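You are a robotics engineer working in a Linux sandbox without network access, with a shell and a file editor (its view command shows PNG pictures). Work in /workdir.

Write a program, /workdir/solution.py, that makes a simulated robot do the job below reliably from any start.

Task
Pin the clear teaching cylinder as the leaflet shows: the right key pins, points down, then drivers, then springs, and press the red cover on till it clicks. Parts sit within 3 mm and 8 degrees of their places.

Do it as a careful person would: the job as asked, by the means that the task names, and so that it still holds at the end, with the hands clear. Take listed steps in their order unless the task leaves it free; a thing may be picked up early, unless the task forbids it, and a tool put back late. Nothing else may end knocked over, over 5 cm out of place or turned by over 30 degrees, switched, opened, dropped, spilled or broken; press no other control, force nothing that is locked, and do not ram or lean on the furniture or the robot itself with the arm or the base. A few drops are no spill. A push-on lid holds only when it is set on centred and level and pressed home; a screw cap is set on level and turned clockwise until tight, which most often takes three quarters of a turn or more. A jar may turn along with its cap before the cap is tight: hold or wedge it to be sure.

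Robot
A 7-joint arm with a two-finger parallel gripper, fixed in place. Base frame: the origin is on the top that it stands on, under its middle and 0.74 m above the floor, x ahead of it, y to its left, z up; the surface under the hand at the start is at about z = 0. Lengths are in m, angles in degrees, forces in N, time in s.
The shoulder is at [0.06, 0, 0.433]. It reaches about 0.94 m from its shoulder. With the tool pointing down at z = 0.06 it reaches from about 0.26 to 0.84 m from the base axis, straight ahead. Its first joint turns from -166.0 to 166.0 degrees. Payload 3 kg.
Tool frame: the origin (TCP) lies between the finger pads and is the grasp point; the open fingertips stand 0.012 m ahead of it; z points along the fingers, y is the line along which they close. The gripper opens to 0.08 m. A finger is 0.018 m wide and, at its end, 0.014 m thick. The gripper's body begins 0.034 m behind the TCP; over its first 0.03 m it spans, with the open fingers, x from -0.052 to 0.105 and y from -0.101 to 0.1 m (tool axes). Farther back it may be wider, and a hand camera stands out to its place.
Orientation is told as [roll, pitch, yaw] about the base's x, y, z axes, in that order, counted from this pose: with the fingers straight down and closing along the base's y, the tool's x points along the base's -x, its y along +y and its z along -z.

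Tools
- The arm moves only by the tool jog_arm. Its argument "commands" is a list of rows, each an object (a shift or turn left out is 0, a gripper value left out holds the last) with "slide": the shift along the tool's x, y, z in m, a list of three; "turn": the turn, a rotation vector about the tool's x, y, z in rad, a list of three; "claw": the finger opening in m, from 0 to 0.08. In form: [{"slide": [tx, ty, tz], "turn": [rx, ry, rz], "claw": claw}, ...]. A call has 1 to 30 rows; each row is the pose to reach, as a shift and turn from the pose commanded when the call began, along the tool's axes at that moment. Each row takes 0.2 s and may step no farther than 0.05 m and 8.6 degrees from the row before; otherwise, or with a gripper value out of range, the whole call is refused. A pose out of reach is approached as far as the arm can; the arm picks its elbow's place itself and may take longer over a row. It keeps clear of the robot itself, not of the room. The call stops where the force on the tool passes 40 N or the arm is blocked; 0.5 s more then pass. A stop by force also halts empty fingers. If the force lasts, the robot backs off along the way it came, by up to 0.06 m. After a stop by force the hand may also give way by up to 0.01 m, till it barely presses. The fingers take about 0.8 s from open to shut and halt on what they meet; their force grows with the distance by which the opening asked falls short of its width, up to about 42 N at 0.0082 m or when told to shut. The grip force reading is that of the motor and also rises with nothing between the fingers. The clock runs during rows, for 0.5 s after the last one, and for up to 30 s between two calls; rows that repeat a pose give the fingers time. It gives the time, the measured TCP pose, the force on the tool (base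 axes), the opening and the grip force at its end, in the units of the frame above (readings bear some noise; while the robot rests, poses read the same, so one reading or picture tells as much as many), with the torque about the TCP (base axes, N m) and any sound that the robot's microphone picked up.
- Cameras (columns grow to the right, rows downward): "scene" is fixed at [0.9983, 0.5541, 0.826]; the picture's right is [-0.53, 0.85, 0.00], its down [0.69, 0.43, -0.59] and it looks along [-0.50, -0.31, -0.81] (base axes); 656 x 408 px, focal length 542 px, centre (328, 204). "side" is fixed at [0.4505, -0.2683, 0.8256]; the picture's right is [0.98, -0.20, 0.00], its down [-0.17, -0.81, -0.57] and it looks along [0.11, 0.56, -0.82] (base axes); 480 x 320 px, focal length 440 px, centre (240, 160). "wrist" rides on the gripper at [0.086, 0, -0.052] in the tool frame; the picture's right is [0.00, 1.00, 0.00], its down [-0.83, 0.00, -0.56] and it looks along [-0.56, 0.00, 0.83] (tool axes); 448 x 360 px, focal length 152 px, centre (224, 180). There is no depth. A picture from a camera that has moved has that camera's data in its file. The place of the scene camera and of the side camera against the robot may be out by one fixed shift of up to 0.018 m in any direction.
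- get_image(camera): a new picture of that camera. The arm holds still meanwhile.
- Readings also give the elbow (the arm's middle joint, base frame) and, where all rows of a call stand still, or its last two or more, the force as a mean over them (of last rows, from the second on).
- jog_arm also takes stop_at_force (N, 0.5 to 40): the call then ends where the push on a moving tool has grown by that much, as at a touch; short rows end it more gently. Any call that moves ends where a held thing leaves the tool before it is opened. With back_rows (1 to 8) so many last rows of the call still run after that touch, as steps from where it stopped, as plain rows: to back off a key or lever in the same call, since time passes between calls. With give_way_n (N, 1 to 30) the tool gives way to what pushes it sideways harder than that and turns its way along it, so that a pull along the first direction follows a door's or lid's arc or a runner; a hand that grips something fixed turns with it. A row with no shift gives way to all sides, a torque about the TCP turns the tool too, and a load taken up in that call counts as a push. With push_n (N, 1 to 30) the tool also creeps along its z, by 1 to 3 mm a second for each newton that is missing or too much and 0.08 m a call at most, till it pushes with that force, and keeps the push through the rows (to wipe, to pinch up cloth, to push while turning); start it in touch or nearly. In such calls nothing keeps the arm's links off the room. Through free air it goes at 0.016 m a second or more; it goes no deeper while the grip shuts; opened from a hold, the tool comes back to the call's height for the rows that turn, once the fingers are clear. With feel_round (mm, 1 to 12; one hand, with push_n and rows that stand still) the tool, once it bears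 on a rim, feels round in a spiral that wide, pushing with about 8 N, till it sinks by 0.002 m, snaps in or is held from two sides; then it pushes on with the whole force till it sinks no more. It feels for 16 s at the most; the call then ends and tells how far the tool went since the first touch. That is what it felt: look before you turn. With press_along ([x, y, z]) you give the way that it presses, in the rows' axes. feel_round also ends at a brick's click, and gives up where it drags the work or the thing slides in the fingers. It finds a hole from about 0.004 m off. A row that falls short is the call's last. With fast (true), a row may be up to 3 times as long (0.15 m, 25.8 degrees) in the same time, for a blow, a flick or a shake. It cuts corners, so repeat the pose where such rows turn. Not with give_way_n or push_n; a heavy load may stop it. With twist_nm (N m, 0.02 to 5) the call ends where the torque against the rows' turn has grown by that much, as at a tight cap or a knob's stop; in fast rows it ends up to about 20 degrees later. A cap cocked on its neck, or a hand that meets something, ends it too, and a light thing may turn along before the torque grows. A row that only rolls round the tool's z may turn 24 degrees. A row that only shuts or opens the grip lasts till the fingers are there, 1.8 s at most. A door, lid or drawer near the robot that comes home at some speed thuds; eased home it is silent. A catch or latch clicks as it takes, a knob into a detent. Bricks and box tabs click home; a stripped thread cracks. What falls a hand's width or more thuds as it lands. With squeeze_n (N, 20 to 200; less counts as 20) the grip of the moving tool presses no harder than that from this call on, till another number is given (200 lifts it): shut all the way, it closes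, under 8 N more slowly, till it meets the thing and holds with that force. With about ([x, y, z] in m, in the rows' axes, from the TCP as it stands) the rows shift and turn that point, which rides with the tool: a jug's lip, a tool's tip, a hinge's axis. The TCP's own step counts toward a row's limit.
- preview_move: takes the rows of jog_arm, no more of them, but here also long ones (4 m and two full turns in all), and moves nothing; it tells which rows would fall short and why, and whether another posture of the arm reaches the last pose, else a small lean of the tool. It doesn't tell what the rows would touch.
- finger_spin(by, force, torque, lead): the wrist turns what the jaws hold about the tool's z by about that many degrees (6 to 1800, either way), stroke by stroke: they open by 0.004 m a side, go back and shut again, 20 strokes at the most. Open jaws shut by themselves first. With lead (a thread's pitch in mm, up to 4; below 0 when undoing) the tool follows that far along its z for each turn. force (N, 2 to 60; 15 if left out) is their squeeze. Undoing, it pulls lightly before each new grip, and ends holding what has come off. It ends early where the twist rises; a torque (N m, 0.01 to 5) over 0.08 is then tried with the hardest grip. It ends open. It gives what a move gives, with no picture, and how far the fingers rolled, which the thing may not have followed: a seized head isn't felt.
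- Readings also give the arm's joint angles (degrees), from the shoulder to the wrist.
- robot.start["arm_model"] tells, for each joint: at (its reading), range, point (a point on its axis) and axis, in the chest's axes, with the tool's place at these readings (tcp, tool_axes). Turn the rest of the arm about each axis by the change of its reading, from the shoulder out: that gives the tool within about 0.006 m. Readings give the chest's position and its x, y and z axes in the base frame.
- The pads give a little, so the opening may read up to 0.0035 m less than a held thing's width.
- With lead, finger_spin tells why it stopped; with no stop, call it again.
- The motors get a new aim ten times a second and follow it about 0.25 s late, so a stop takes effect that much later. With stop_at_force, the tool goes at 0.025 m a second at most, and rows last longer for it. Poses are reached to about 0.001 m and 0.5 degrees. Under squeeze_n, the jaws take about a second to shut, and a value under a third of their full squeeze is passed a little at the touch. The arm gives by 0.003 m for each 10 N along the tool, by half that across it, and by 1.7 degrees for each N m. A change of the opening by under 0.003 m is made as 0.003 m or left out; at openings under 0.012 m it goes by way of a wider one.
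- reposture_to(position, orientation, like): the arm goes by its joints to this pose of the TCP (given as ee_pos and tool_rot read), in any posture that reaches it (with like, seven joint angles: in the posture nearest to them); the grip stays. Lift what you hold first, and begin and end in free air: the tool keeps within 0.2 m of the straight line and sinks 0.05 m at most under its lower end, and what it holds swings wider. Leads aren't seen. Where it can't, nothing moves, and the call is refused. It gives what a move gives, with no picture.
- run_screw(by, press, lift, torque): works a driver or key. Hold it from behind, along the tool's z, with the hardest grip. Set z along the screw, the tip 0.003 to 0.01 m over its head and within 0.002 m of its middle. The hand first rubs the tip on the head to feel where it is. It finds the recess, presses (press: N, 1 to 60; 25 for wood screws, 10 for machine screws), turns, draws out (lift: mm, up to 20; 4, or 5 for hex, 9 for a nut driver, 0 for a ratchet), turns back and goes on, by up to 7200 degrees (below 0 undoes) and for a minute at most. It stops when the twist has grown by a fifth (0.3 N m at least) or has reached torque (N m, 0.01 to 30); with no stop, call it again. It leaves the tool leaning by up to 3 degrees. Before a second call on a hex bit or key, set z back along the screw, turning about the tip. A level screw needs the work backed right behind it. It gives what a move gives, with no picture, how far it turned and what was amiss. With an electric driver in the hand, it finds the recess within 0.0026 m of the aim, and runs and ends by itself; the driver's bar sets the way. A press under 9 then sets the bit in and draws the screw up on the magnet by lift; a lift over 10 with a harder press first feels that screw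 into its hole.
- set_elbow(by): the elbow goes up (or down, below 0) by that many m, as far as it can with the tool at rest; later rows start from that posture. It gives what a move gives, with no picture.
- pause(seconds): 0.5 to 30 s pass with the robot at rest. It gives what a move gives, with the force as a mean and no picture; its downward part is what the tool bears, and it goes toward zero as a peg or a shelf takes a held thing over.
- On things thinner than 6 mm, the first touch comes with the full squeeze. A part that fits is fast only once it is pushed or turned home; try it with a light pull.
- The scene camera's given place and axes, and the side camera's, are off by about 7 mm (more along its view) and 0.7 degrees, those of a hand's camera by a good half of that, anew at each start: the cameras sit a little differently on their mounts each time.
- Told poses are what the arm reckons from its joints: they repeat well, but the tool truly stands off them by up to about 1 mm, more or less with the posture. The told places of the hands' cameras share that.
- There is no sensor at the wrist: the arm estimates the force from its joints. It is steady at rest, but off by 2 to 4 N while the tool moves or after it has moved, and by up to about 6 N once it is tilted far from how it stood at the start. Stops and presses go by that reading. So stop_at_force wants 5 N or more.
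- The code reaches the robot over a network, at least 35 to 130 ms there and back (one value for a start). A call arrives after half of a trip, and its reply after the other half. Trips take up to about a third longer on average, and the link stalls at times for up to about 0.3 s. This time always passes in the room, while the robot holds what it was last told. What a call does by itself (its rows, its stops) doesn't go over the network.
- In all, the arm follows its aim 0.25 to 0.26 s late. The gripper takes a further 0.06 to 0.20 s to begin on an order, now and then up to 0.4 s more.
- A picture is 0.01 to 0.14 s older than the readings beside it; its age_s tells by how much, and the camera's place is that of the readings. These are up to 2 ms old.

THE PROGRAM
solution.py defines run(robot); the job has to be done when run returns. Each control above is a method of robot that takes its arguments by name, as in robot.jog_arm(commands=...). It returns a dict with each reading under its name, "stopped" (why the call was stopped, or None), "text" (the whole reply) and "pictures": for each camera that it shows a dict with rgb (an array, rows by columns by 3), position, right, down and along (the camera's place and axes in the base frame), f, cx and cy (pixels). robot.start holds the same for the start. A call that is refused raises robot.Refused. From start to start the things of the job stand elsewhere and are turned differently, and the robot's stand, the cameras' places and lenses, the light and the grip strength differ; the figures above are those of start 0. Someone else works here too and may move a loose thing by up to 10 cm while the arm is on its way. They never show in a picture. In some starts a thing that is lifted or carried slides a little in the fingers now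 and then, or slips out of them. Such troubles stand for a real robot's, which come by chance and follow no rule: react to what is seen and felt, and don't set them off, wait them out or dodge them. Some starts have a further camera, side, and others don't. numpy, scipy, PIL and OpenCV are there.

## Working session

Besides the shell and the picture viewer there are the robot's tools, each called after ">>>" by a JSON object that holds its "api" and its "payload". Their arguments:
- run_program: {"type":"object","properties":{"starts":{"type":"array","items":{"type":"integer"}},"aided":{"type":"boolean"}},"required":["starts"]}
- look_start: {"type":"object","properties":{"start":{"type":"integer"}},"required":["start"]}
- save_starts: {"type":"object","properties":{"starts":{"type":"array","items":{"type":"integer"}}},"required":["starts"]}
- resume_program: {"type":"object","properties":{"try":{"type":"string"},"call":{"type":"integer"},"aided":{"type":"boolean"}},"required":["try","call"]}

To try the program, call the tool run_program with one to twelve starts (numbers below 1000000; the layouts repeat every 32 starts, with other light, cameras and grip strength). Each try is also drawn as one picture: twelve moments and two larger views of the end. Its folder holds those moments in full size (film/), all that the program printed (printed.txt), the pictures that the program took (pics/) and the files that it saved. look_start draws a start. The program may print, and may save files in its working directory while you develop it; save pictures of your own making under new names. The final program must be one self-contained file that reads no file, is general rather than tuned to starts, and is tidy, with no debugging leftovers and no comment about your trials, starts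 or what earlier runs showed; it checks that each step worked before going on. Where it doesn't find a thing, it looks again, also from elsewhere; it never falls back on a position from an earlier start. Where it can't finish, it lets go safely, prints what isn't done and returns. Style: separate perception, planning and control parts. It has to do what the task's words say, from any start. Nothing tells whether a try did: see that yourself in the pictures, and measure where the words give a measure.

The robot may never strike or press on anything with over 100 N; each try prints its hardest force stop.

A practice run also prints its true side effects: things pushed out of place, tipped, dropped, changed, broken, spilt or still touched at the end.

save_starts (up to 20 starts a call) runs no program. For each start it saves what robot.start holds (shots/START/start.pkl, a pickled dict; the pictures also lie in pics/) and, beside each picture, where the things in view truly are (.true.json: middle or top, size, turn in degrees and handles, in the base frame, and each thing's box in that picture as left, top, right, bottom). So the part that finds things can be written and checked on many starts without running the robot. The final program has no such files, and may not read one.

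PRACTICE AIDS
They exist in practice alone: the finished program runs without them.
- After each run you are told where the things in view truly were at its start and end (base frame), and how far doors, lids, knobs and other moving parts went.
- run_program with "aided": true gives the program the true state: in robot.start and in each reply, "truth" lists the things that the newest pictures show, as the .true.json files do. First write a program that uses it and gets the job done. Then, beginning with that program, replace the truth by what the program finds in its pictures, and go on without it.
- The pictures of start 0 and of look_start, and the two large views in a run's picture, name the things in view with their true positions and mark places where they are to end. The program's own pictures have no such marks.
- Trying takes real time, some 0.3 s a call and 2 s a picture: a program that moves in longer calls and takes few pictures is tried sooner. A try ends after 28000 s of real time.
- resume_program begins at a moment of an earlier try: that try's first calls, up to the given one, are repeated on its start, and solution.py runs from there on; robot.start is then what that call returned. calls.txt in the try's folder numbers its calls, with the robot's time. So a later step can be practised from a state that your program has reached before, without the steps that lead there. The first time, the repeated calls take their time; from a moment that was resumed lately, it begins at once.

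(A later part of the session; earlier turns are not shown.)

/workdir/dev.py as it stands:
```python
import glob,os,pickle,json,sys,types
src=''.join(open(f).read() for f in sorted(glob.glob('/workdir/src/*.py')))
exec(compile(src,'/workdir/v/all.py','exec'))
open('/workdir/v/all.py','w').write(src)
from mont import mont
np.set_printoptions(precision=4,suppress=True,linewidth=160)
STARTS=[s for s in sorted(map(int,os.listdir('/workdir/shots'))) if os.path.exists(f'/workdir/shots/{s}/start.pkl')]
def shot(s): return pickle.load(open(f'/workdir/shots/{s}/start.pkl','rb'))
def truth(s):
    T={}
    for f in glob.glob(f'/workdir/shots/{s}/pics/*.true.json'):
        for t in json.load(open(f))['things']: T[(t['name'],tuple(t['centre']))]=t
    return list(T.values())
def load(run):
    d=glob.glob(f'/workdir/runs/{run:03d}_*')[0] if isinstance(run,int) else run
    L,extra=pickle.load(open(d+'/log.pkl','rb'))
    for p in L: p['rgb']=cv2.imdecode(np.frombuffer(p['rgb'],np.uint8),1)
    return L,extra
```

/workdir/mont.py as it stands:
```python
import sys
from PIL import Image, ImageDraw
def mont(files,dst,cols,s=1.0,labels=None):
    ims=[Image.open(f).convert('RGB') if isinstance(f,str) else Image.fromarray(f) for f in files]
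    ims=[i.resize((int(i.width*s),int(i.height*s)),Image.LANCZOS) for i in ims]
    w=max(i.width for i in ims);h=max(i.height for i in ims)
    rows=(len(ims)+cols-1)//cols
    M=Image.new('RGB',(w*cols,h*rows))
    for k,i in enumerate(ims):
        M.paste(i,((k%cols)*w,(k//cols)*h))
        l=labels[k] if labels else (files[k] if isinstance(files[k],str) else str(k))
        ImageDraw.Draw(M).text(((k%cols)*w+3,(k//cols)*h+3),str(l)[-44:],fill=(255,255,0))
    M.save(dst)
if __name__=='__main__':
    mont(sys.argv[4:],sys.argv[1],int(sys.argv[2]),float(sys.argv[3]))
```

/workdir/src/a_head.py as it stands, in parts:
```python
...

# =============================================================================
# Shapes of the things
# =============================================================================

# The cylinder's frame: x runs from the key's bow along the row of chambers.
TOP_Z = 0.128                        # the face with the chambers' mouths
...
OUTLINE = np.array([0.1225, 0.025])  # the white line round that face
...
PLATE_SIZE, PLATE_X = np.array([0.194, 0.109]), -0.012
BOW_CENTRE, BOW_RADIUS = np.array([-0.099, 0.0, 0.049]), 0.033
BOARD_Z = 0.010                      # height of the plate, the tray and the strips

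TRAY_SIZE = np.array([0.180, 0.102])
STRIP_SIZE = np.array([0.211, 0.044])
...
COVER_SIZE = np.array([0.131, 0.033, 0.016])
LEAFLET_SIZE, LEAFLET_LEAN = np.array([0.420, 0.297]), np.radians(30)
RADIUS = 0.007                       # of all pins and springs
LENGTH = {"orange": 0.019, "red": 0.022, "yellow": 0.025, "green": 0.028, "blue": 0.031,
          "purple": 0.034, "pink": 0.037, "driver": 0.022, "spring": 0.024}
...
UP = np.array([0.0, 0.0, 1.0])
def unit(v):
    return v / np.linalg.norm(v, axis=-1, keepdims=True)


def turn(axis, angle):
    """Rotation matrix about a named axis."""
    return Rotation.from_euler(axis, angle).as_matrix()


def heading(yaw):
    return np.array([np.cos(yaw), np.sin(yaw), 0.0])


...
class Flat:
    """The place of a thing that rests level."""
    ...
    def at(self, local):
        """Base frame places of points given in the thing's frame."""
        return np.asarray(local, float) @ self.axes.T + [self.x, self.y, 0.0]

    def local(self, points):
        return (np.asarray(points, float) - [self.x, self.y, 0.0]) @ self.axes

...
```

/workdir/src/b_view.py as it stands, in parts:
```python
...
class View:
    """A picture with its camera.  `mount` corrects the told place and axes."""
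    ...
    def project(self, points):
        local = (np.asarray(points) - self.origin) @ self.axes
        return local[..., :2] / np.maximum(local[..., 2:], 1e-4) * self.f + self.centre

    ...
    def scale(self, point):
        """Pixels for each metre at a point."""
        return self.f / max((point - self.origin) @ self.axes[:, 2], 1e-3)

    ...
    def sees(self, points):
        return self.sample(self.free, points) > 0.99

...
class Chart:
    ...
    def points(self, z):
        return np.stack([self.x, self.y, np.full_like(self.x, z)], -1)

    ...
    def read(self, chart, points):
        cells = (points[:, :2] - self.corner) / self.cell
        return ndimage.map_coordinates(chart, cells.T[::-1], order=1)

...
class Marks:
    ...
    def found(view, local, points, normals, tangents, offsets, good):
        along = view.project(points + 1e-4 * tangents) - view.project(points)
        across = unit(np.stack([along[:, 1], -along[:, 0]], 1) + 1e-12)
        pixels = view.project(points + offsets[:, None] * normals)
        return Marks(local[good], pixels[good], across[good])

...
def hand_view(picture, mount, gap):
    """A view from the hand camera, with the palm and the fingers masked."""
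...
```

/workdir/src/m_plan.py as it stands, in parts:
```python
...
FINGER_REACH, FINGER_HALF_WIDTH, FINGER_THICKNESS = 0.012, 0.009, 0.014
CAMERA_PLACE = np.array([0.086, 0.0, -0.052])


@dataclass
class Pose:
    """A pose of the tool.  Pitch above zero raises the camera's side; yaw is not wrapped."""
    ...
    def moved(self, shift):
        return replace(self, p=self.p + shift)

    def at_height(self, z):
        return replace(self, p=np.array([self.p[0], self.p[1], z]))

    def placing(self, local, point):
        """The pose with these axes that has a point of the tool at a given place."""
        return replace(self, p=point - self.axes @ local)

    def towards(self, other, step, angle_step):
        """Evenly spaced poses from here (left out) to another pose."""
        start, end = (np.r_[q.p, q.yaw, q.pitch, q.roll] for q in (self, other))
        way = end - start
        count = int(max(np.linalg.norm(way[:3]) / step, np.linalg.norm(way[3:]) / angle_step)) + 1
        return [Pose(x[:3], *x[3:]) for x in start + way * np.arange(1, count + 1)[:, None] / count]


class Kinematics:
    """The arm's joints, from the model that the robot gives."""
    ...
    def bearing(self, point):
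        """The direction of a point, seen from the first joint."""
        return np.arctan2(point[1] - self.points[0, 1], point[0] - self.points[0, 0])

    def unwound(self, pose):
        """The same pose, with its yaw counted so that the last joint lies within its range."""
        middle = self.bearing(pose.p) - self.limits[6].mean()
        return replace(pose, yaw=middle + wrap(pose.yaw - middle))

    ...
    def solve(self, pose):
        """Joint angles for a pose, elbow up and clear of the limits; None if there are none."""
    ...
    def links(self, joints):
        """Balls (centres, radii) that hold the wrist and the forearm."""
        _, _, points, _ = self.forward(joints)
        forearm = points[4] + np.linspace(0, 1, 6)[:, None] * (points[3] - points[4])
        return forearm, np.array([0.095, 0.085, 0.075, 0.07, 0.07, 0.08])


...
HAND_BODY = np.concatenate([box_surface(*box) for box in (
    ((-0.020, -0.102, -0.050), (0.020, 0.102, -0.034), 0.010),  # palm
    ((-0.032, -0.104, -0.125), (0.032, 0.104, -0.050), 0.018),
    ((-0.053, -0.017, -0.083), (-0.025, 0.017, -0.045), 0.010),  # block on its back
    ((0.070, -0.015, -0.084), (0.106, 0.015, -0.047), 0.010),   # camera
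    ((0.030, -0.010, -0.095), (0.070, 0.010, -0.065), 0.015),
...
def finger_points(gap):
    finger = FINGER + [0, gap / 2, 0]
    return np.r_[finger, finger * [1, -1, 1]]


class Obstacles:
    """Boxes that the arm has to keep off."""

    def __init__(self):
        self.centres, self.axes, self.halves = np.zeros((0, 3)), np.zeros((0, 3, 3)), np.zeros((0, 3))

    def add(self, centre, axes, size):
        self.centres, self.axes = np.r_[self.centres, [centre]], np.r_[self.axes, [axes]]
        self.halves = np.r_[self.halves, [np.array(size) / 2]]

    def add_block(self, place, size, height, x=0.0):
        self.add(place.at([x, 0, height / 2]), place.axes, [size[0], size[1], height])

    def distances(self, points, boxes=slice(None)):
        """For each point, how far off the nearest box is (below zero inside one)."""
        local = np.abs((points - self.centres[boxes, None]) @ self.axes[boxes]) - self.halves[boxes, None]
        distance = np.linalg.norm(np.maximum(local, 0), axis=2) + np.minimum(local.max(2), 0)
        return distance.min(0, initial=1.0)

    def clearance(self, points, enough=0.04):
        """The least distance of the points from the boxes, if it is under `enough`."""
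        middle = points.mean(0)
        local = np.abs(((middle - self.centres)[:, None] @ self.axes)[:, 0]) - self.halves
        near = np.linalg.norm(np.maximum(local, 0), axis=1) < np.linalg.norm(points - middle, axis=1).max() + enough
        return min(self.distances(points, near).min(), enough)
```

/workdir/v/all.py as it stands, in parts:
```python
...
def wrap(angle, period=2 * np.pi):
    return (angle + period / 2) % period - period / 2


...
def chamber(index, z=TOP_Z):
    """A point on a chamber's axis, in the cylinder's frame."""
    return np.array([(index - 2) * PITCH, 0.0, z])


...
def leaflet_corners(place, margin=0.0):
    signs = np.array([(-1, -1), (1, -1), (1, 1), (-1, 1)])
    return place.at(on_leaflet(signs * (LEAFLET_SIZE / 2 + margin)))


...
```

View /workdir/v/a.png

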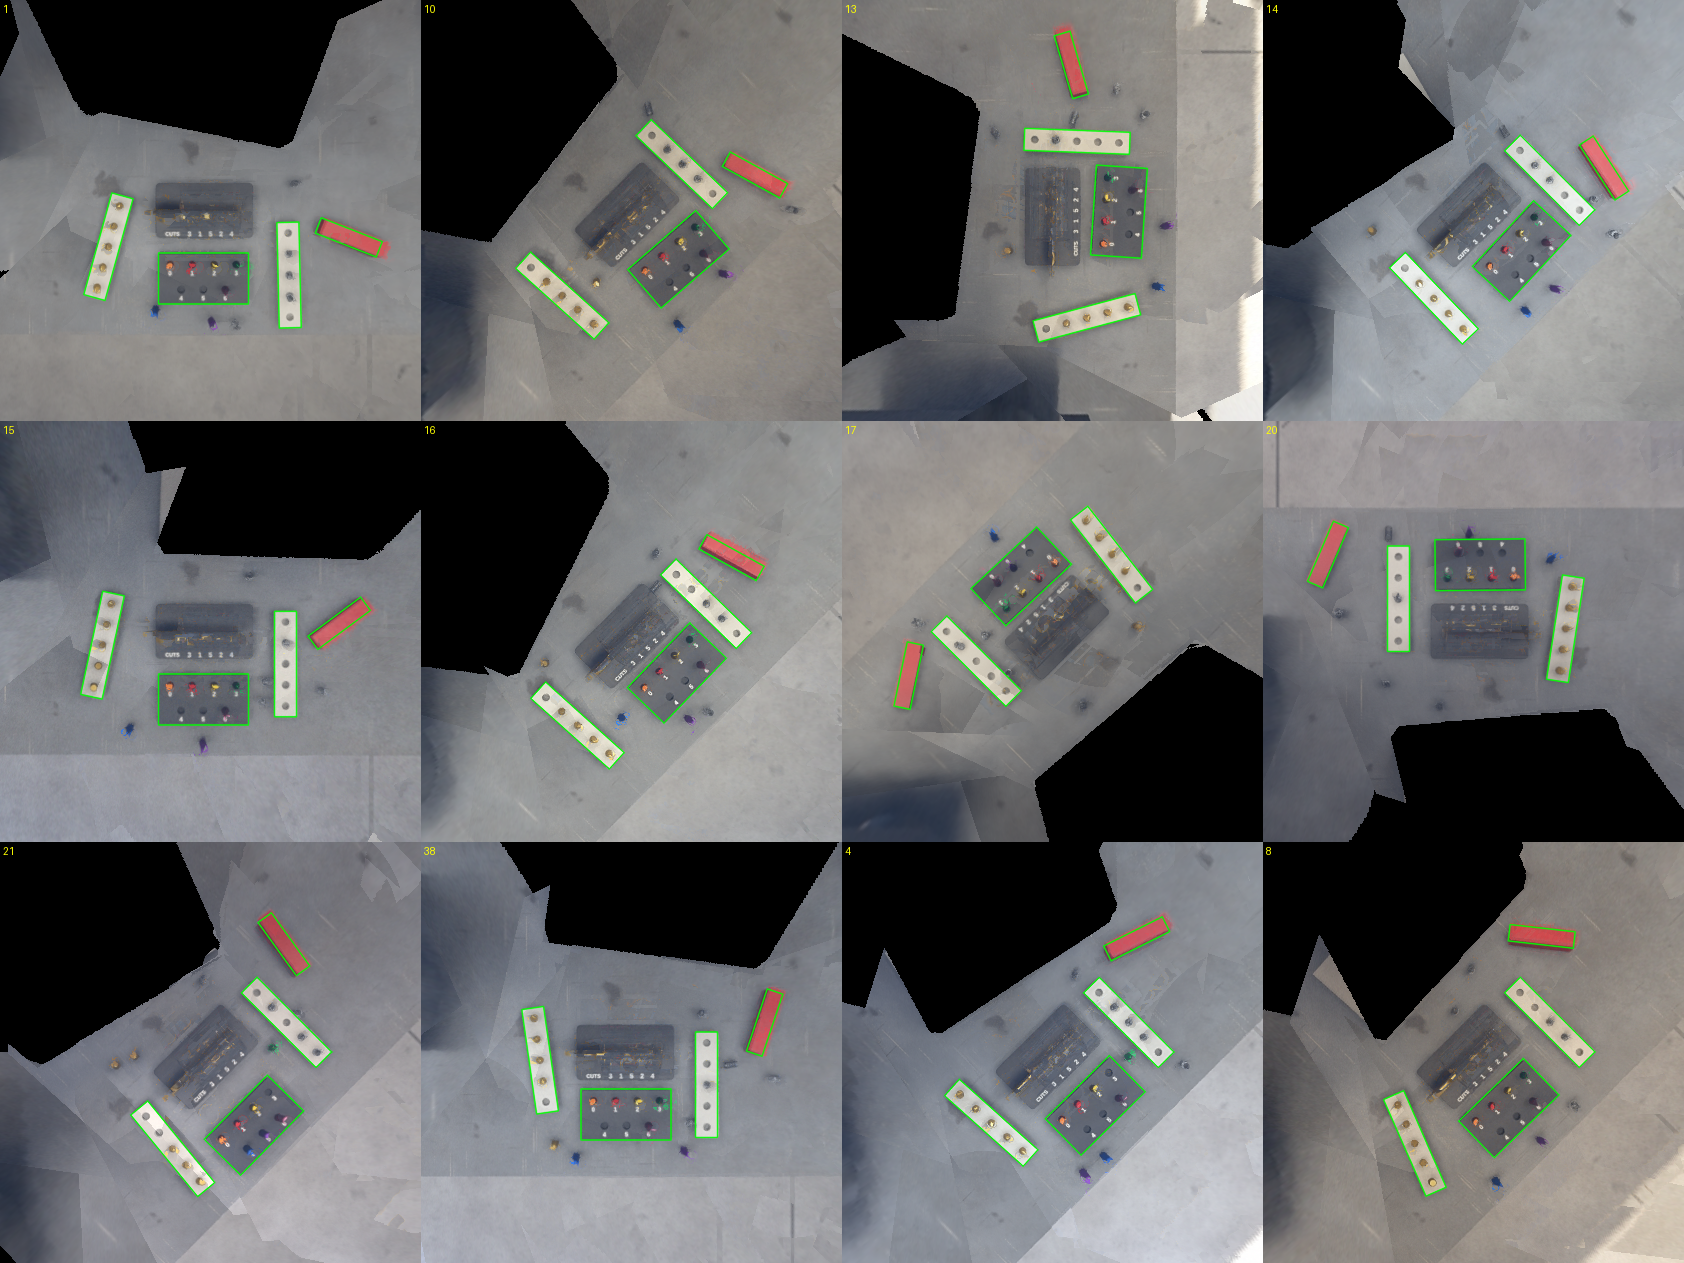

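```bash
cd /workdir && python3 - <<'E'
s=open('src/a_head.py').read()
s=s.replace('''

# =============================================================================
# Perception''','''

@dataclass(eq=False)
class Part:
    """A pin or a spring.  Its axis runs from the end that goes in first to the other."""
    kind: str
    centre: np.ndarray
    axis: np.ndarray = field(default_factory=UP.copy)

    @property
    def length(self):
        return LENGTH[self.kind]

    @property
    def stands(self):
        return self.axis[2] > 0.9

    @property
    def foot(self):
        return self.centre - self.axis * self.length / 2

    @property
    def head(self):
        return self.centre + self.axis * self.length / 2

    @property
    def axes(self):
        across = unit(np.cross(UP, self.axis) + [0, 1e-9, 0])
        return np.c_[np.cross(across, self.axis), across, self.axis]


@dataclass
class Bench:
    """What is known of the things on the table."""
    cylinder: Flat
    leaflet: Flat = None
    trays: list = field(default_factory=list)
    strips: list = field(default_factory=list)
    cover: Flat = None
    parts: list = field(default_factory=list)

    @property
    def boards(self):
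        """(place, size) of the cylinder's plate, the tray and the strips."""
        plate = Flat(*self.cylinder.at([PLATE_X, 0, 0])[:2], self.cylinder.yaw)
        return [(plate, PLATE_SIZE), *((t, TRAY_SIZE) for t in self.trays), *((s, STRIP_SIZE) for s in self.strips)]


# =============================================================================
# Perception''')
open('src/a_head.py','w').write(s)
E
cat > src/n_plan.py <<'E'
def obstacles_on(bench, without=None):
    """All that the arm may meet, but for the one thing that it goes for."""
    boxes, cylinder = Obstacles(), bench.cylinder
    boxes.add([0.5, 0, -0.1], np.eye(3), [4, 4, 0.2])
    boxes.add_block(Flat(-0.03, 0.04, 0.0), STAND_SIZE, STAND_SIZE[2])
    boxes.add_block(cylinder, OUTLINE + 0.002, TOP_Z)
    for roll in (0, np.pi / 6, np.pi / 3):
        boxes.add(cylinder.at(BARREL_CENTRE), cylinder.axes @ turn("x", roll), BARREL_BOX * [1, 1, 0.3])
        boxes.add(cylinder.at(BARREL_CENTRE), cylinder.axes @ turn("x", roll), BARREL_BOX * [1, 0.3, 1])
    boxes.add_block(cylinder, [2 * BOW_RADIUS + 0.004, 0.012], BOW_CENTRE[2] + BOW_RADIUS + 0.002, BOW_CENTRE[0])
    for place, size in bench.boards:
        boxes.add_block(place, size, BOARD_Z)
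    if bench.leaflet:
        axes = bench.leaflet.axes @ turn("x", -LEAFLET_LEAN)
        middle = leaflet_corners(bench.leaflet).mean(0) + 0.06 * axes[:, 1]
        boxes.add(middle, axes, [LEAFLET_SIZE[0] + 0.02, 0.135, LEAFLET_SIZE[1] + 0.02])
    if bench.cover and bench.cover is not without:
        boxes.add_block(bench.cover, COVER_SIZE + 0.002, COVER_SIZE[2])
    for part in bench.parts:
        if part is not without:
            boxes.add(part.centre, part.axes, [2 * RADIUS, 2 * RADIUS, part.length])
    return boxes


def tips_below(pitch):
    """How far the fingers' lowest corner lies under the TCP."""
    return FINGER_REACH * np.cos(pitch) + FINGER_HALF_WIDTH * abs(np.sin(pitch))


class Planner:
    """Chooses poses and ways that the arm can reach without touching anything."""

    def __init__(self, kinematics, bench, without=None):
        self.kinematics, self.bench = kinematics, bench
        self.obstacles = obstacles_on(bench, without)

    def body_room(self, pose):
        return self.obstacles.clearance(pose.at(HAND_BODY))

    def finger_room(self, pose, gap):
        return self.obstacles.clearance(pose.at(finger_points(gap)))

    def reaches(self, pose):
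        joints = self.kinematics.solve(pose)
        if joints is None:
            return False
        centres, radii = self.kinematics.links(joints)
        return bool((self.obstacles.distances(centres) > radii).all())

    def is_free(self, pose):
        return self.body_room(pose) > 0.015 and self.finger_room(pose, 0.05) > 0.02 and self.reaches(pose)

    def cheapest(self, options, count=1):
        """Of (cost, pose, gap) options the best in reach from above, with tight room counted in."""
        rated = []
        for cost, pose, gap in sorted(options, key=lambda option: option[0]):
            if len(rated) >= count and cost > rated[count - 1][0]:
                break
            fingers = self.finger_room(pose, gap)
            if fingers < 0.0008:
                continue
            way_up = pose.towards(pose.at_height(max(TRAVEL_Z, pose.p[2])), 0.03, 1.0)
            body = min(self.body_room(above) for above in [pose] + way_up)
            if body > 0.004 and self.reaches(pose) and self.reaches(way_up[-1]):
                tightness = 4 * max(0.0, 1 - body / 0.018) ** 2 + 3 * max(0.0, 1 - fingers / 0.0028) ** 2
                rated.append((cost + tightness, pose, gap))
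                rated.sort(key=lambda option: option[0])
        return rated[:count]

    def yaw_cost(self, pose):
        """Small where the last joint is near the middle of its range."""
        return 0.2 * ((self.kinematics.bearing(pose.p) - pose.yaw + 0.5) / np.pi) ** 2

    def standing_grasp(self, part):
        """(pose, opening) for taking an upright part by its upper end; None if there is no room."""
        tips = max(part.head[2] - 0.014, part.foot[2] + 0.0095)
        options = []
        for yaw, pitch, gap in itertools.product(np.radians(np.arange(0, 360, 10)),
                                                 np.radians([0, -10, 10, -20, 20, -30, 30]), (0.028, 0.022)):
            height = tips + tips_below(pitch)
            pose = Pose(part.centre, yaw, pitch).placing([0, 0, 0.004], part.centre).at_height(height)
            pose = self.kinematics.unwound(pose)
            options.append((2.5 * abs(pitch) + (0.028 - gap) * 100 + self.yaw_cost(pose), pose, gap))
        best = self.cheapest(options)
        return best[0][1:] if best else None

    def over_chamber(self, index, foot, pitch, roll, near):
        """The pose that has the foot of a held part (tool frame) at a chamber's mouth."""
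        cylinder, options = self.bench.cylinder, []
        for side, swing in itertools.product((-1, 1), np.radians([0, -20, 20, -40, 40])):
            pose = Pose(UP, cylinder.yaw + side * np.pi / 2 + swing, pitch, roll)
            pose = self.kinematics.unwound(pose.placing(foot, cylinder.at(chamber(index, TOP_Z + 0.01))))
            options.append((abs(swing) + 0.1 * abs(pose.yaw - near.yaw) + self.yaw_cost(pose), pose, 0.024))
        best = self.cheapest(options)
        return best[0][1].moved(-0.01 * UP) if best else None

    def route(self, start, goal):
        """Poses to pass between two poses in free air; None if no way is found."""
        cylinder = self.bench.cylinder
        halfway = start.towards(goal, 1.0, 100.0)[0]
        halfway = Pose((start.p + goal.p) / 2, (start.yaw + goal.yaw) / 2, (start.pitch + goal.pitch) / 2)
        detours = [[], [halfway.moved(0.05 * heading(self.kinematics.bearing(halfway.p)))]]
        for height in (0.23, 0.30):
            up, down = start.at_height(max(height, start.p[2])), goal.at_height(max(height, goal.p[2]))
            central = replace(halfway, p=cylinder.at([0, -0.04, height]))
            detours += [[up, down], [central], [replace(start, p=central.p), replace(goal, p=central.p)]]
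        for detour in detours:
            stops = [start] + detour + [goal]
            way = [pose for a, b in zip(stops, stops[1:]) for pose in a.towards(b, 0.03, np.radians(15))]
            if all(self.body_room(pose) > 0.008 and self.reaches(pose) for pose in way[:-1]):
                return stops[1:]
        return None


E
sed -i '/halfway = start.towards(goal, 1.0, 100.0)\[0\]/d' src/n_plan.py
python3 - <<'E'
s=open('/workdir/src/a_head.py').read()
s=s.replace('''BOARD_Z =''','''BARREL_CENTRE, BARREL_BOX = np.array([0.0, 0.0, 0.050]), np.array([0.134, 0.078, 0.078])
BOARD_Z =''')
open('/workdir/src/a_head.py','w').write(s)
s=open('/workdir/src/m_plan.py').read()
s=s.replace('''CAMERA_PLACE = np.array([0.086, 0.0, -0.052])
''','''CAMERA_PLACE = np.array([0.086, 0.0, -0.052])
STAND_SIZE = np.array([0.39, 0.41, 0.11])  # the plate that the arm is bolted to
TRAVEL_Z = 0.18                            # a held part clears the cylinder with the TCP this high
''')
open('/workdir/src/m_plan.py','w').write(s)
E
cat > src/p_arm.py <<'E'
# =============================================================================
# Control
# =============================================================================

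class Arm:
    """Moves the tool by absolute poses and takes pictures."""

    def __init__(self, robot):
        self.robot, self.reading = robot, robot.start
        self.kinematics = Kinematics(robot.start)
        self.mount = np.zeros(6)

    @property
    def pose(self):
        roll, pitch, yaw = np.radians(self.reading["tool_rot"])
        return self.kinematics.unwound(Pose(np.array(self.reading["ee_pos"]), yaw, pitch, roll))

    @property
    def gap(self):
        return self.reading["finger_gap"]

    def follow(self, poses, claw=None, **options):
        """Go through poses, one in each row.  False if the arm was stopped."""
        start = self.pose
        for first in range(0, len(poses), 30):
            batch = poses[first:first + 30]
            rows = [{"slide": start.local(pose.p).tolist(),
                     "turn": Rotation.from_matrix(start.axes.T @ pose.axes).as_rotvec().tolist(),
                     **({} if claw is None else {"claw": claw})} for pose in batch]
            self.reading = self.robot.jog_arm(commands=rows, **options)
            if self.reading["stopped"]:
                return False
            start = batch[-1]
        return True

    def move(self, *goals, step=0.04, rest=1, **options):
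        poses = [self.pose]
        for goal in goals:
            poses += poses[-1].towards(goal, step, np.radians(8))
        return self.follow(poses[1:] + [poses[-1]] * rest, **options)

    def grip(self, claw, **options):
        self.follow([self.pose], claw, **options)

    def look(self, camera="wrist"):
        picture = self.robot.get_image(camera=camera)["pictures"][camera]
        return hand_view(picture, self.mount, self.gap) if camera == "wrist" else View(picture)


E
cat > t5.py <<'E'
from dev import *
import time
C=pickle.load(open('v/cals.pkl','rb'));F=pickle.load(open('v/fix.pkl','rb'))
def tpart(t):
    k=t['name'].split()[0];k={'brass':'driver','pin':'spring'}.get(k,k)
    p=Part(k,np.array(t['centre']))
    if t['tilt']>20: p.axis=heading(np.radians(t['yaw']))
    return p
if __name__=='__main__':
  for s,(d,m,c) in C.items():
    f=F[s];K=Kinematics(shot(s))
    B=Bench(Flat(*c),Flat(*f['leaflet']),[Flat(*t) for t in f['trays']],[Flat(*t) for t in f['strips']],Flat(*f['cover']),[tpart(t) for t in truth(s) if 'cover' not in t['name']])
    t0=time.time();o=[]
    for p in B.parts:
        if not p.stands: o.append('LYING '+str([t for t in truth(s) if t['tilt']>20]));continue
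        P=Planner(K,B,p);g=P.standing_grasp(p)
        if g is None: o.append(p.kind+' NONE');continue
        ins=P.over_chamber(2,g[0].local(p.foot),g[0].pitch,0,g[0])
        r=ins and P.route(g[0].at_height(TRAVEL_Z),ins.at_height(TRAVEL_Z))
        o.append('%s y%d p%d g%d b%d f%.0f r%s'%(p.kind[:3],np.degrees(K.bearing(p.centre)-g[0].yaw),round(np.degrees(g[0].pitch)),g[1]*1e3,P.body_room(g[0])*1e3,P.finger_room(*g)*1e3,r and len(r)))
    print(s,'%.1fs'%(time.time()-t0),' | '.join(o))
E
python3 t5.py
```

```text
Traceback (most recent call last):
  File "/workdir/t5.py", line 12, in <module>
    B=Bench(Flat(*c),Flat(*f['leaflet']),[Flat(*t) for t in f['trays']],[Flat(*t) for t in f['strips']],Flat(*f['cover']),[tpart(t) for t in truth(s) if 'cover' not in t['name']])
      ^^^^^
NameError: name 'Bench' is not defined
```

```bash
cd /workdir && tail -5 src/a_head.py && cat >> src/a_head.py <<'E'
@dataclass(eq=False)
class Part:
    """A pin or a spring.  Its axis runs from the end that goes in first to the other."""
    kind: str
    centre: np.ndarray
    axis: np.ndarray = field(default_factory=UP.copy)

    @property
    def length(self):
        return LENGTH[self.kind]

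    @property
    def stands(self):
        return self.axis[2] > 0.9

    @property
    def foot(self):
        return self.centre - self.axis * self.length / 2

    @property
    def head(self):
        return self.centre + self.axis * self.length / 2

    @property
    def axes(self):
        across = unit(np.cross(UP, self.axis) + [0, 1e-9, 0])
        return np.c_[np.cross(across, self.axis), across, self.axis]


@dataclass
class Bench:
    """What is known of the things on the table."""
    cylinder: Flat
    leaflet: Flat = None
    trays: list = field(default_factory=list)
    strips: list = field(default_factory=list)
    cover: Flat = None
    parts: list = field(default_factory=list)

    @property
    def boards(self):
        """(place, size) of the cylinder's plate, the tray and the strips."""
        plate = Flat(*self.cylinder.at([PLATE_X, 0, 0])[:2], self.cylinder.yaw)
        return [(plate, PLATE_SIZE), *((t, TRAY_SIZE) for t in self.trays), *((s, STRIP_SIZE) for s in self.strips)]


E
python3 t5.py
```

```text
    def reversed(self):
        return Flat(self.x, self.y, wrap(self.yaw + np.pi))


1 2.7s gre y-120 p0 g28 b20 f8 r1 | dri y-32 p0 g28 b33 f4 r1 | spr y-28 p0 g28 b25 f10 r1 | red y-124 p0 g28 b17 f4 r1 | dri y-28 p0 g28 b25 f4 r1 | spr y-30 p0 g28 b32 f4 r1 | pur y-30 p0 g28 b36 f12 r1 | dri y-33 p0 g28 b24 f4 r1 | spr y-27 p0 g28 b32 f4 r1 | yel y-122 p0 g28 b19 f5 r1 | dri y-28 p0 g28 b17 f4 r1 | spr y-24 p0 g28 b32 f4 r1 | blu y-26 p0 g28 b39 f8 r1 | dri y117 p10 g28 b13 f4 r1 | spr y-63 p0 g28 b21 f10 r1
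10 9.4s gre y-94 p0 g28 b17 f5 r1 | dri y-29 p0 g28 b33 f4 r1 | spr y-28 p0 g28 b39 f6 r1 | red y-106 p0 g28 b16 f4 r1 | dri y-32 p10 g28 b32 f4 r1 | spr y-26 p0 g28 b13 f3 r1 | pur y-24 p0 g28 b34 f11 r1 | dri y-65 p20 g28 b16 f4 r1 | spr y-162 p-10 g28 b20 f4 r1 | yel y-105 p0 g28 b19 f5 r1 | dri y-26 p20 g28 b15 f3 r1 | spr y-178 p-10 g28 b21 f4 r1 | blu y-33 p0 g28 b40 f18 r1 | dri y-46 p-10 g28 b13 f10 r1 | LYING [{'name': 'pin spring', 'centre': [0.48, 0.487, 0.007], 'size': [0.014, 0.014, 0.024], 'yaw': -167.0, 'tilt': 90, 'foot_top_z': [-0.002, 0.016], 'box': [327, 118, 335, 130]}]
13 8.2s gre y-105 p0 g28 b21 f8 r1 | dri y-32 p0 g28 b31 f4 r1 | spr y-28 p0 g28 b40 f10 r1 | red y-107 p0 g28 b14 f4 r1 | dri y-27 p0 g28 b27 f4 r1 | spr y-33 p-10 g28 b35 f10 r1 | pur y-30 p0 g28 b40 f18 r1 | dri y-32 p10 g28 b14 f3 r1 | LYING [{'name': 'pin spring', 'centre': [0.158, 0.7, 0.007], 'size': [0.014, 0.014, 0.024], 'yaw': 162.0, 'tilt': 90, 'foot_top_z': [-0.003, 0.017], 'box': [299, 176, 310, 188]}] | yel y-106 p0 g28 b17 f5 r1 | dri y-186 p-20 g28 b8 f4 r1 | spr y-155 p-10 g28 b18 f4 r1 | blu y-26 p0 g28 b40 f18 r1 | dri y74 p-10 g28 b14 f10 r1 | spr y-64 p0 g28 b25 f10 r1
14 5.4s gre y-91 p-10 g28 b17 f4 r1 | dri y-32 p0 g28 b33 f4 r1 | spr y-30 p0 g28 b32 f10 r1 | red y-85 p-10 g28 b17 f3 r1 | dri y-37 p0 g28 b24 f4 r1 | spr y-13 p0 g28 b30 f2 r1 | pur y-27 p0 g28 b40 f20 r1 | dri y-30 p0 g28 b20 f4 r1 | spr y-27 p0 g28 b25 f3 r1 | yel y-93 p-10 g28 b18 f4 r1 | dri y96 p10 g28 b14 f4 r1 | spr y-173 p0 g28 b16 f3 r1 | blu y-30 p0 g28 b40 f10 r1 | dri y-127 p-10 g28 b14 f9 r1 | LYING [{'name': 'pin spring', 'centre': [0.507, 0.441, 0.007], 'size': [0.014, 0.014, 0.024], 'yaw': -149.0, 'tilt': 90, 'foot_top_z': [-0.002, 0.016], 'box': [500, 246, 516, 256]}]
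15 3.2s gre y-122 p0 g28 b21 f8 r1 | dri y-25 p0 g28 b33 f4 r1 | spr y-26 p0 g28 b40 f10 r1 | red y-117 p0 g28 b17 f4 r1 | dri y-30 p0 g28 b29 f4 r1 | spr y-22 p0 g28 b22 f4 r1 | pur y-24 p0 g28 b37 f13 r1 | dri y-25 p0 g28 b33 f4 r1 | spr y-19 p0 g28 b21 f4 r1 | yel y-124 p0 g28 b20 f5 r1 | dri y-28 p0 g28 b21 f4 r1 | spr y-51 p10 g28 b22 f4 r1 | blu y-24 p0 g28 b40 f18 r1 | dri y-31 p10 g28 b21 f4 r1 | spr y-121 p0 g28 b10 f10 r1
16 3.9s gre y-94 p-10 g28 b17 f5 r1 | dri y-34 p0 g28 b33 f4 r1 | spr y-28 p0 g28 b23 f10 r1 | red y-88 p-10 g28 b18 f4 r1 | dri y-29 p0 g28 b30 f4 r1 | spr y-24 p0 g28 b32 f4 r1 | pur y-29 p0 g28 b40 f10 r1 | dri y-24 p0 g28 b33 f4 r1 | spr y-30 p0 g28 b20 f3 r1 | yel y-96 p-10 g28 b18 f4 r1 | dri y-28 p0 g28 b24 f4 r1 | spr y0 p0 g28 b27 f6 r1 | blu y-65 p0 g28 b28 f18 r1 | dri y-102 p0 g28 b10 f10 r1 | LYING [{'name': 'pin spring', 'centre': [0.565, 0.373, 0.007], 'size': [0.014, 0.014, 0.024], 'yaw': -43.0, 'tilt': 90, 'foot_top_z': [-0.002, 0.016], 'box': [334, 189, 347, 200]}]
17 10.0s gre y81 p-10 g28 b16 f8 r1 | dri y-15 p-10 g28 b22 f3 r1 | spr y-30 p0 g28 b40 f10 r1 | red y97 p-10 g28 b15 f4 r1 | dri y-58 p0 g28 b25 f4 r1 | spr y-50 p0 g28 b28 f4 r1 | pur y-27 p0 g28 b19 f14 r1 | dri y28 p0 g28 b16 f4 r1 | spr y64 p-10 g28 b18 f5 r1 | yel y-70 p30 g28 b12 f5 r1 | dri y55 p0 g28 b12 f4 r1 | spring NONE | blu y-32 p0 g28 b38 f18 r1 | dri y-71 p0 g28 b17 f9 r1 | spr y66 p0 g28 b18 f10 r1
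20 5.7s gre y102 p0 g28 b15 f8 r1 | dri y-9 p0 g28 b17 f4 r1 | LYING [{'name': 'pin spring', 'centre': [0.365, 0.362, 0.007], 'size': [0.014, 0.014, 0.024], 'yaw': 177.0, 'tilt': 90, 'foot_top_z': [-0.002, 0.016], 'box': [421, 222, 435, 233]}] | red y-202 p-10 g28 b16 f4 r1 | dri y-52 p0 g28 b17 f4 r1 | spr y4 p10 g28 b19 f10 r1 | pur y-32 p0 g28 b40 f10 r1 | dri y-25 p10 g28 b15 f3 r1 | spr y-74 p0 g28 b26 f4 r1 | yel y90 p-10 g28 b17 f4 r1 | dri y11 p10 g28 b14 f4 r1 | spr y-28 p10 g28 b33 f10 r1 | blu y-23 p0 g28 b33 f14 r1 | dri y-92 p0 g28 b24 f4 r1 | spr y72 p0 g28 b20 f10 r1
21 2.9s gre y6 p10 g28 b17 f9 r1 | dri y-31 p0 g28 b33 f4 r1 | spr y-38 p0 g28 b32 f4 r1 | red y-52 p0 g28 b21 f4 r1 | dri y-26 p0 g28 b33 f4 r1 | spr y-15 p0 g28 b32 f3 r1 | pur y-26 p0 g28 b37 f14 r1 | dri y-30 p0 g28 b33 f3 r1 | spring NONE | yel y-71 p0 g28 b25 f6 r1 | dri y54 p0 g28 b21 f9 r1 | spr y-168 p0 g28 b15 f4 r1 | blu y-28 p0 g28 b32 f12 r1 | dri y-62 p0 g28 b22 f3 r1 | spr y-87 p-10 g28 b16 f10 r1
38 8.7s gre y-102 p-10 g28 b22 f8 r1 | dri y-24 p0 g28 b30 f10 r1 | spr y-32 p0 g28 b39 f10 r1 | red y-86 p-10 g28 b18 f4 r1 | dri y-41 p0 g28 b21 f4 r1 | spr y-24 p0 g28 b16 f4 r1 | pur y-29 p0 g28 b40 f18 r1 | dri y104 p10 g28 b14 f4 r1 | spr y-26 p0 g28 b28 f4 r1 | yel y-104 p-10 g28 b21 f6 r1 | dri y-108 p30 g28 b19 f4 r1 | LYING [{'name': 'pin spring', 'centre': [0.714, -0.139, 0.007], 'size': [0.014, 0.014, 0.024], 'yaw': 99.0, 'tilt': 90, 'foot_top_z': [-0.002, 0.016], 'box': [448, 317, 466, 332]}] | blu y-33 p0 g28 b40 f11 r1 | dri y9 p20 g28 b16 f4 r1 | spr y-3 p0 g28 b23 f8 r1
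4 2.6s gre y-5 p0 g28 b20 f9 r1 | dri y-37 p0 g28 b24 f4 r1 | spr y-30 p0 g28 b28 f4 r1 | red y-110 p0 g28 b16 f4 r1 | dri y-32 p0 g28 b23 f4 r1 | spr y-23 p0 g28 b32 f4 r1 | pur y-25 p0 g28 b40 f13 r1 | dri y-76 p-10 g28 b15 f3 r1 | spr y-20 p0 g28 b20 f4 r1 | yel y-108 p0 g28 b16 f6 r1 | dri y-140 p0 g28 b14 f4 r1 | spr y-177 p0 g28 b14 f3 r1 | blu y-32 p0 g28 b37 f10 r1 | dri y-13 p0 g28 b19 f4 r1 | spr y-78 p0 g28 b28 f10 r1
8 6.2s gre y-116 p0 g28 b14 f6 r1 | dri y-26 p0 g28 b33 f4 r1 | spr y-24 p0 g28 b27 f8 r1 | red y-90 p-10 g28 b22 f4 r1 | dri y-29 p0 g28 b33 f4 r1 | spr y-23 p0 g28 b32 f4 r1 | pur y-29 p0 g28 b37 f16 r1 | dri y-33 p0 g28 b32 f4 r1 | spr y-30 p0 g28 b23 f3 r1 | yel y-88 p-10 g28 b18 f4 r1 | dri y-66 p0 g28 b15 f4 r1 | spring NONE | blu y-27 p0 g28 b40 f18 r1 | dri y-19 p0 g28 b13 f4 r1 | spr y-85 p0 g28 b19 f10 r1
```

```bash
cd /workdir && cat > t6.py <<'E'
from t5 import *
for s,(d,m,c) in C.items():
    f=F[s];K=Kinematics(shot(s))
    B=Bench(Flat(*c),Flat(*f['leaflet']),[Flat(*t) for t in f['trays']],[Flat(*t) for t in f['strips']],Flat(*f['cover']),[tpart(t) for t in truth(s) if 'cover' not in t['name']])
    for p in B.parts:
        l=B.cylinder.local(p.centre)
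        if not p.stands or (abs(l[0])<.15 and abs(l[1])<.085):
            print(s,p.kind,p.stands,(l*1e3).round(),'robot at',(B.cylinder.local([0.06,0,0])*1e3).round()[:2])
            if p.stands:
                P=Planner(K,B,p);res=[]
                tips = max(p.head[2] - 0.014, p.foot[2] + 0.0095)
                for yaw,pitch in itertools.product(np.radians(np.arange(0,360,5)),np.radians(np.arange(-45,61,5))):
                    pose=K.unwound(Pose(p.centre,yaw,pitch).placing([0,0,.004],p.centre).at_height(tips+tips_below(pitch)))
                    res.append((P.body_room(pose),pose))
                res.sort(key=lambda r:-r[0]);n=0
                for b,pose in res[:400]:
                    if P.finger_room(pose,.022)>.0008 and P.reaches(pose):
                        up=min(P.body_room(a) for a in pose.towards(pose.at_height(.18),.02,1))
                        print('    b%.0f up%.0f f%.1f yaw %.0f pitch %.0f'%(b*1e3,up*1e3,P.finger_room(pose,.022)*1e3,np.degrees(wrap(pose.yaw-B.cylinder.yaw)),np.degrees(pose.pitch)));n+=1
                        if n>3:break
E
python3 t6.py; python3 - <<'E'
from dev import *
ims=[];lab=[]
C=pickle.load(open('v/cals.pkl','rb'))
from t5 import tpart
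for s,(d,m,c) in C.items():
    L,_=load(d);V=[hand_view(p,m,.08) for p in L[:10]]
    for t in truth(s):
        p=tpart(t) if 'cover' not in t['name'] else None
        if p and not p.stands:
            VV=sorted([v for v in V if v.sees(p.centre[None])[0]],key=lambda v:-v.scale(p.centre))[:4]
            for v in VV:
                x,y=v.project(p.centre);ims.append(cv2.resize(cv2.getRectSubPix(v.rgb,(64,64),(x,y)),None,fx=4,fy=4,interpolation=cv2.INTER_CUBIC).clip(0,255).astype(np.uint8));lab.append(s)
mont(ims,'v/a.png',8,.9,lab)
E
```

```text
10 spring True [136. -51.  16.] robot at [-473.   72.]
    b33 up40 f4.0 yaw 170 pitch -15
    b33 up40 f4.0 yaw 175 pitch -15
    b32 up40 f4.0 yaw 180 pitch -15
    b31 up40 f4.0 yaw 165 pitch -15
10 spring True [136.  -9.  16.] robot at [-473.   72.]
    b31 up40 f4.0 yaw 180 pitch -20
    b31 up34 f4.0 yaw 180 pitch -15
    b31 up39 f4.0 yaw -175 pitch -20
    b30 up40 f4.0 yaw 175 pitch -20
10 spring True [136.  33.  16.] robot at [-473.   72.]
    b35 up40 f4.0 yaw -165 pitch -20
    b34 up40 f4.0 yaw -160 pitch -20
    b34 up40 f4.0 yaw -170 pitch -20
    b33 up40 f4.0 yaw -155 pitch -20
10 spring False [168. 118.   7.] robot at [-473.   72.]
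13 spring False [184. -42.   7.] robot at [-516.   55.]
13 spring True [139.  -6.  16.] robot at [-516.   55.]
    b33 up40 f4.0 yaw -160 pitch -20
    b32 up35 f4.0 yaw -175 pitch -15
    b31 up36 f4.0 yaw -180 pitch -15
    b31 up34 f4.0 yaw -170 pitch -15
14 spring False [156.  69.   7.] robot at [-472.   74.]
15 spring True [149. -24.  16.] robot at [-456.  214.]
    b39 up40 f4.0 yaw 160 pitch -15
    b38 up40 f4.0 yaw 165 pitch -15
    b37 up40 f4.0 yaw 155 pitch -15
    b36 up40 f4.0 yaw 170 pitch -15
16 spring True [146. -68.  16.] robot at [-522.  122.]
    b36 up40 f4.0 yaw 20 pitch 25
    b36 up40 f4.0 yaw 15 pitch 25
    b35 up40 f4.0 yaw 15 pitch 20
    b34 up40 f4.0 yaw 15 pitch 15
16 spring True [146.  74.  12.] robot at [-522.  122.]
    b40 up40 f10.0 yaw 5 pitch 25
    b40 up40 f10.0 yaw 70 pitch 20
    b40 up40 f10.0 yaw 70 pitch 25
    b40 up40 f10.0 yaw 75 pitch 15
16 spring False [99. 28.  7.] robot at [-522.  122.]
17 spring True [121.  -3.  12.] robot at [543. 158.]
20 spring False [ 171. -198.    7.] robot at [477. 164.]
21 green True [ 95. -80.  14.] robot at [-573.   23.]
    b25 up35 f11.2 yaw 165 pitch -20
    b25 up29 f10.1 yaw -15 pitch 15
    b25 up31 f11.2 yaw -15 pitch 20
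    b25 up31 f10.6 yaw -10 pitch 20
21 spring True [150. -22.  16.] robot at [-573.   23.]
    b33 up39 f4.0 yaw -175 pitch -10
    b33 up40 f4.0 yaw 140 pitch -15
    b32 up40 f4.0 yaw 135 pitch -15
    b32 up40 f4.0 yaw 180 pitch -10
38 spring True [149. -66.  16.] robot at [-456.  115.]
    b40 up40 f4.0 yaw 5 pitch 20
    b40 up40 f4.0 yaw 10 pitch 15
    b39 up40 f4.0 yaw 15 pitch 15
    b39 up40 f4.0 yaw 10 pitch 20
38 spring False [198. -26.   7.] robot at [-456.  115.]
38 spring True [138.  77.  12.] robot at [-456.  115.]
    b39 up40 f9.5 yaw -155 pitch -10
    b39 up40 f10.0 yaw -5 pitch 15
    b38 up40 f10.0 yaw 80 pitch 15
    b38 up40 f10.0 yaw 85 pitch 20
4 spring True [149. -64.  16.] robot at [-524.  122.]
    b32 up40 f4.0 yaw -180 pitch -10
    b32 up40 f4.0 yaw 170 pitch -5
    b32 up40 f4.0 yaw -180 pitch -15
    b31 up40 f4.0 yaw 175 pitch -10
4 spring True [149. -22.  16.] robot at [-524.  122.]
    b34 up40 f4.0 yaw -170 pitch -15
    b33 up40 f4.0 yaw -175 pitch -15
    b33 up39 f4.0 yaw -175 pitch -10
    b32 up40 f4.0 yaw -180 pitch -10
4 spring True [140.  79.  12.] robot at [-524.  122.]
    b31 up34 f10.0 yaw 75 pitch 5
    b28 up38 f10.0 yaw 80 pitch 5
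    b28 up31 f10.0 yaw 75 pitch 0
    b25 up35 f10.0 yaw 80 pitch 10
8 spring True [149. -65.  16.] robot at [-524.  123.]
    b38 up40 f4.0 yaw 20 pitch 25
    b36 up40 f4.0 yaw 20 pitch 20
    b35 up40 f4.0 yaw 15 pitch 20
    b35 up40 f4.0 yaw 15 pitch 15
8 spring True [31. 84. 12.] robot at [-524.  123.]
    b1 up12 f8.7 yaw -120 pitch -5
    b1 up7 f7.4 yaw -125 pitch -5
    b0 up11 f10.0 yaw -115 pitch -5
    b-1 up4 f9.5 yaw 55 pitch 25
```

View /workdir/v/a.png

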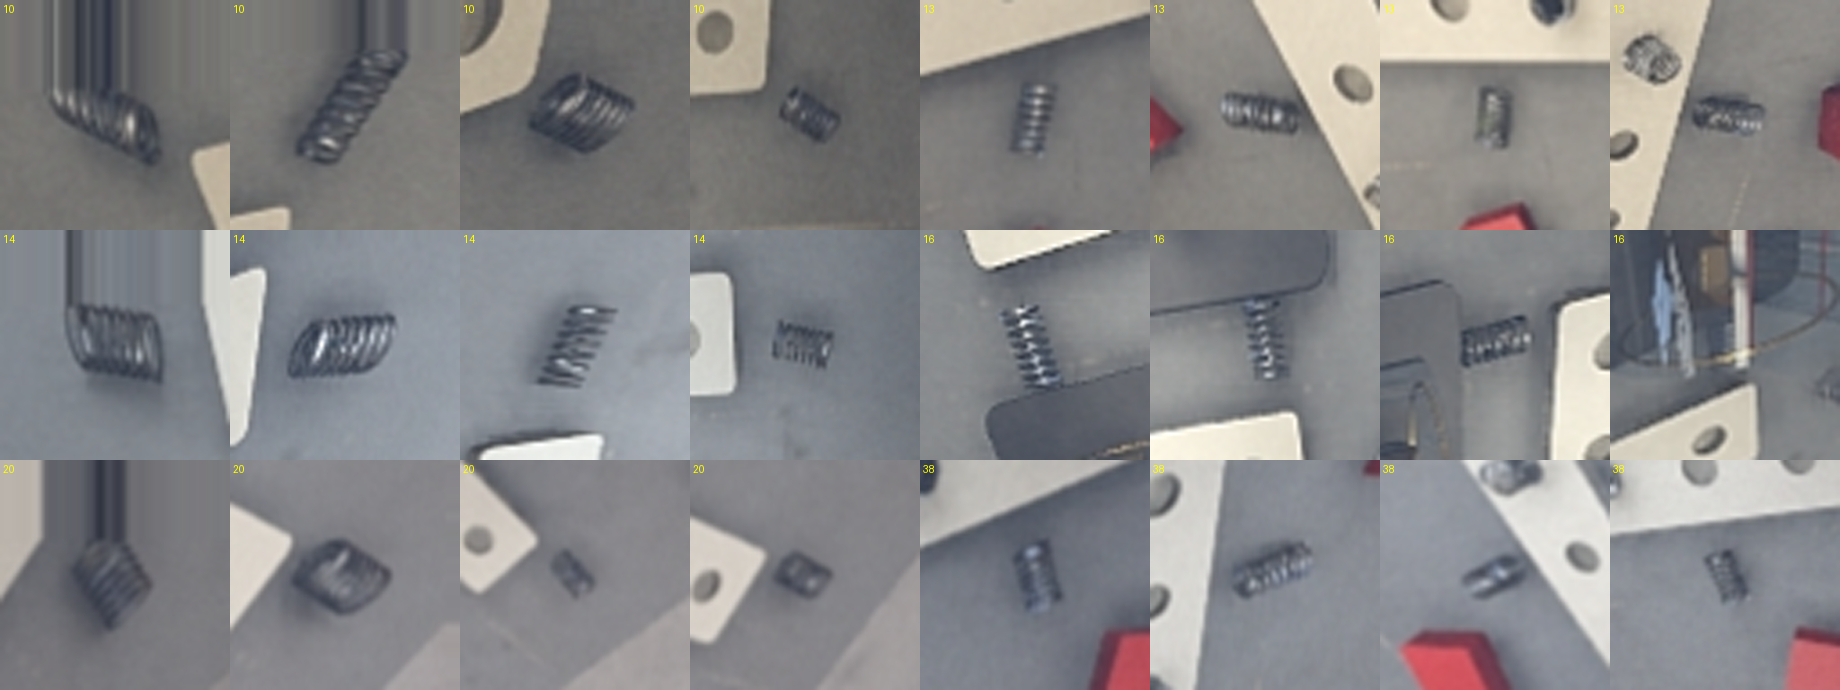

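```bash
cd /workdir && python3 - <<'E'
s=open('src/m_plan.py').read()
i=s.index('class Obstacles')
s=s[:i]+'''class Obstacles:
    """Boxes, and round bars along a box's x axis, that the arm has to keep off."""

    def __init__(self):
        self.centres, self.axes, self.halves = np.zeros((0, 3)), np.zeros((0, 3, 3)), np.zeros((0, 3))
        self.is_round = np.zeros(0, bool)

    def add(self, centre, axes, size, is_round=False):
        self.centres, self.axes = np.r_[self.centres, [centre]], np.r_[self.axes, [axes]]
        self.halves, self.is_round = np.r_[self.halves, [np.array(size) / 2]], np.r_[self.is_round, is_round]

    def add_bar(self, centre, axes, length, radius):
        self.add(centre, axes, [length, 2 * radius, 2 * radius], is_round=True)

    def add_block(self, place, size, height):
        self.add(place.at([0, 0, height / 2]), place.axes, [size[0], size[1], height])

    def distances(self, points, which=slice(None)):
        """For each point, how far off the nearest obstacle is (below zero inside one)."""
        local, bars = np.abs((points - self.centres[which, None]) @ self.axes[which]), self.is_round[which]
        local[bars, :, 1], local[bars, :, 2] = np.hypot(local[bars, :, 1], local[bars, :, 2]), 0.0
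        local -= self.halves[which, None]
        distance = np.linalg.norm(np.maximum(local, 0), axis=2) + np.minimum(local.max(2), 0)
        return distance.min(0, initial=1.0)

    def clearance(self, points, enough=0.025):
        """The least distance of the points from the obstacles, if it is under `enough`."""
        low, high = points.min(0), points.max(0)
        extents = (np.abs(self.axes) @ self.halves[..., None])[..., 0]
        near = (np.abs(self.centres - (low + high) / 2) < extents + (high - low) / 2 + enough).all(1)
        return min(self.distances(points, near).min(), enough)


'''
open('src/m_plan.py','w').write(s)
s=open('src/n_plan.py').read()
a=s.index('    for roll in (0, np.pi / 6');b=s.index('    for place, size in bench.boards')
s=s[:a]+'''    boxes.add_bar(cylinder.at(BARREL_CENTRE), cylinder.axes, BARREL_LENGTH, BARREL_RADIUS)
    boxes.add_bar(cylinder.at(BOW_CENTRE), turn("z", cylinder.yaw + np.pi / 2), 0.010, BOW_RADIUS + 0.001)
'''+s[b:]
s=s.replace("boxes.add(part.centre, part.axes, [2 * RADIUS, 2 * RADIUS, part.length])","boxes.add_bar(part.centre, part.axes[:, ::-1], part.length, RADIUS)")
s=s.replace("[LEAFLET_SIZE[0] + 0.02, 0.135, LEAFLET_SIZE[1] + 0.02]","[LEAFLET_SIZE[0] + 0.01, 0.124, LEAFLET_SIZE[1] + 0.01]")
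a=s.index('        tips = max(part.head');b=s.index('        best = self.cheapest(options)\n        return best[0][1:]')
s=s[:a]+'''        lowest = max(part.head[2] - 0.014, part.foot[2] + 0.0095)
        options = []
        for yaw, pitch, gap, rise in itertools.product(
                np.radians(np.arange(0, 360, 7.5)), np.radians([0, -7, 7, -15, 15, -25, 25, 35]),
                (0.028, 0.021), (0.0, 0.004)):
            pose = Pose(part.centre, yaw, pitch).placing([0, 0, 0.004], part.centre)
            pose = self.kinematics.unwound(pose.at_height(lowest + rise + tips_below(pitch)))
            cost = 2.5 * abs(pitch) + 100 * (0.028 - gap) + 100 * rise
            options.append((cost + self.yaw_cost(pose), pose, gap))
'''+s[b:]
s=s.replace('''            fingers = self.finger_room(pose, gap)
            if fingers < 0.0008:
                continue
''','''            fingers = self.finger_room(pose, gap)
            if fingers < 0.0008 or self.body_room(pose) < 0.002:
                continue
''').replace("if body > 0.004 and","if body > 0.002 and")
open('src/n_plan.py','w').write(s)
s=open('src/a_head.py').read()
s=s.replace("BARREL_CENTRE, BARREL_BOX = np.array([0.0, 0.0, 0.050]), np.array([0.134, 0.078, 0.078])","BARREL_CENTRE, BARREL_LENGTH, BARREL_RADIUS = np.array([0.0, 0.0, 0.050]), 0.134, 0.039")
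open('src/a_head.py','w').write(s)
E
python3 t5.py | sed 's/LYING \[[^|]*/LYING /g' | tr '|' '\n' | grep -E "NONE|^[0-9]| b[0-9] |rNone"
```

```text
1 1.0s gre y-120 p0 g28 b20 f8 r1 
10 4.7s gre y-94 p0 g28 b17 f8 r1 
13 2.5s gre y-105 p0 g28 b21 f8 r1 
14 1.7s gre y-106 p-7 g28 b18 f8 r1 
15 1.4s gre y-122 p0 g28 b21 f8 r1 
16 1.2s gre y-109 p-7 g28 b18 f8 r1 
17 3.0s gre y86 p-7 g28 b17 f8 r1 
20 2.7s gre y107 p0 g28 b16 f8 r1 
21 1.2s gre y81 p0 g28 b12 f7 r1 
38 4.8s gre y-97 p-7 g28 b18 f8 r1 
4 1.0s gre y-5 p0 g28 b20 f9 r1 
8 2.2s gre y-111 p0 g28 b16 f8 r1 
 spr y-56 p25 g28 b2 f8 r1 
```

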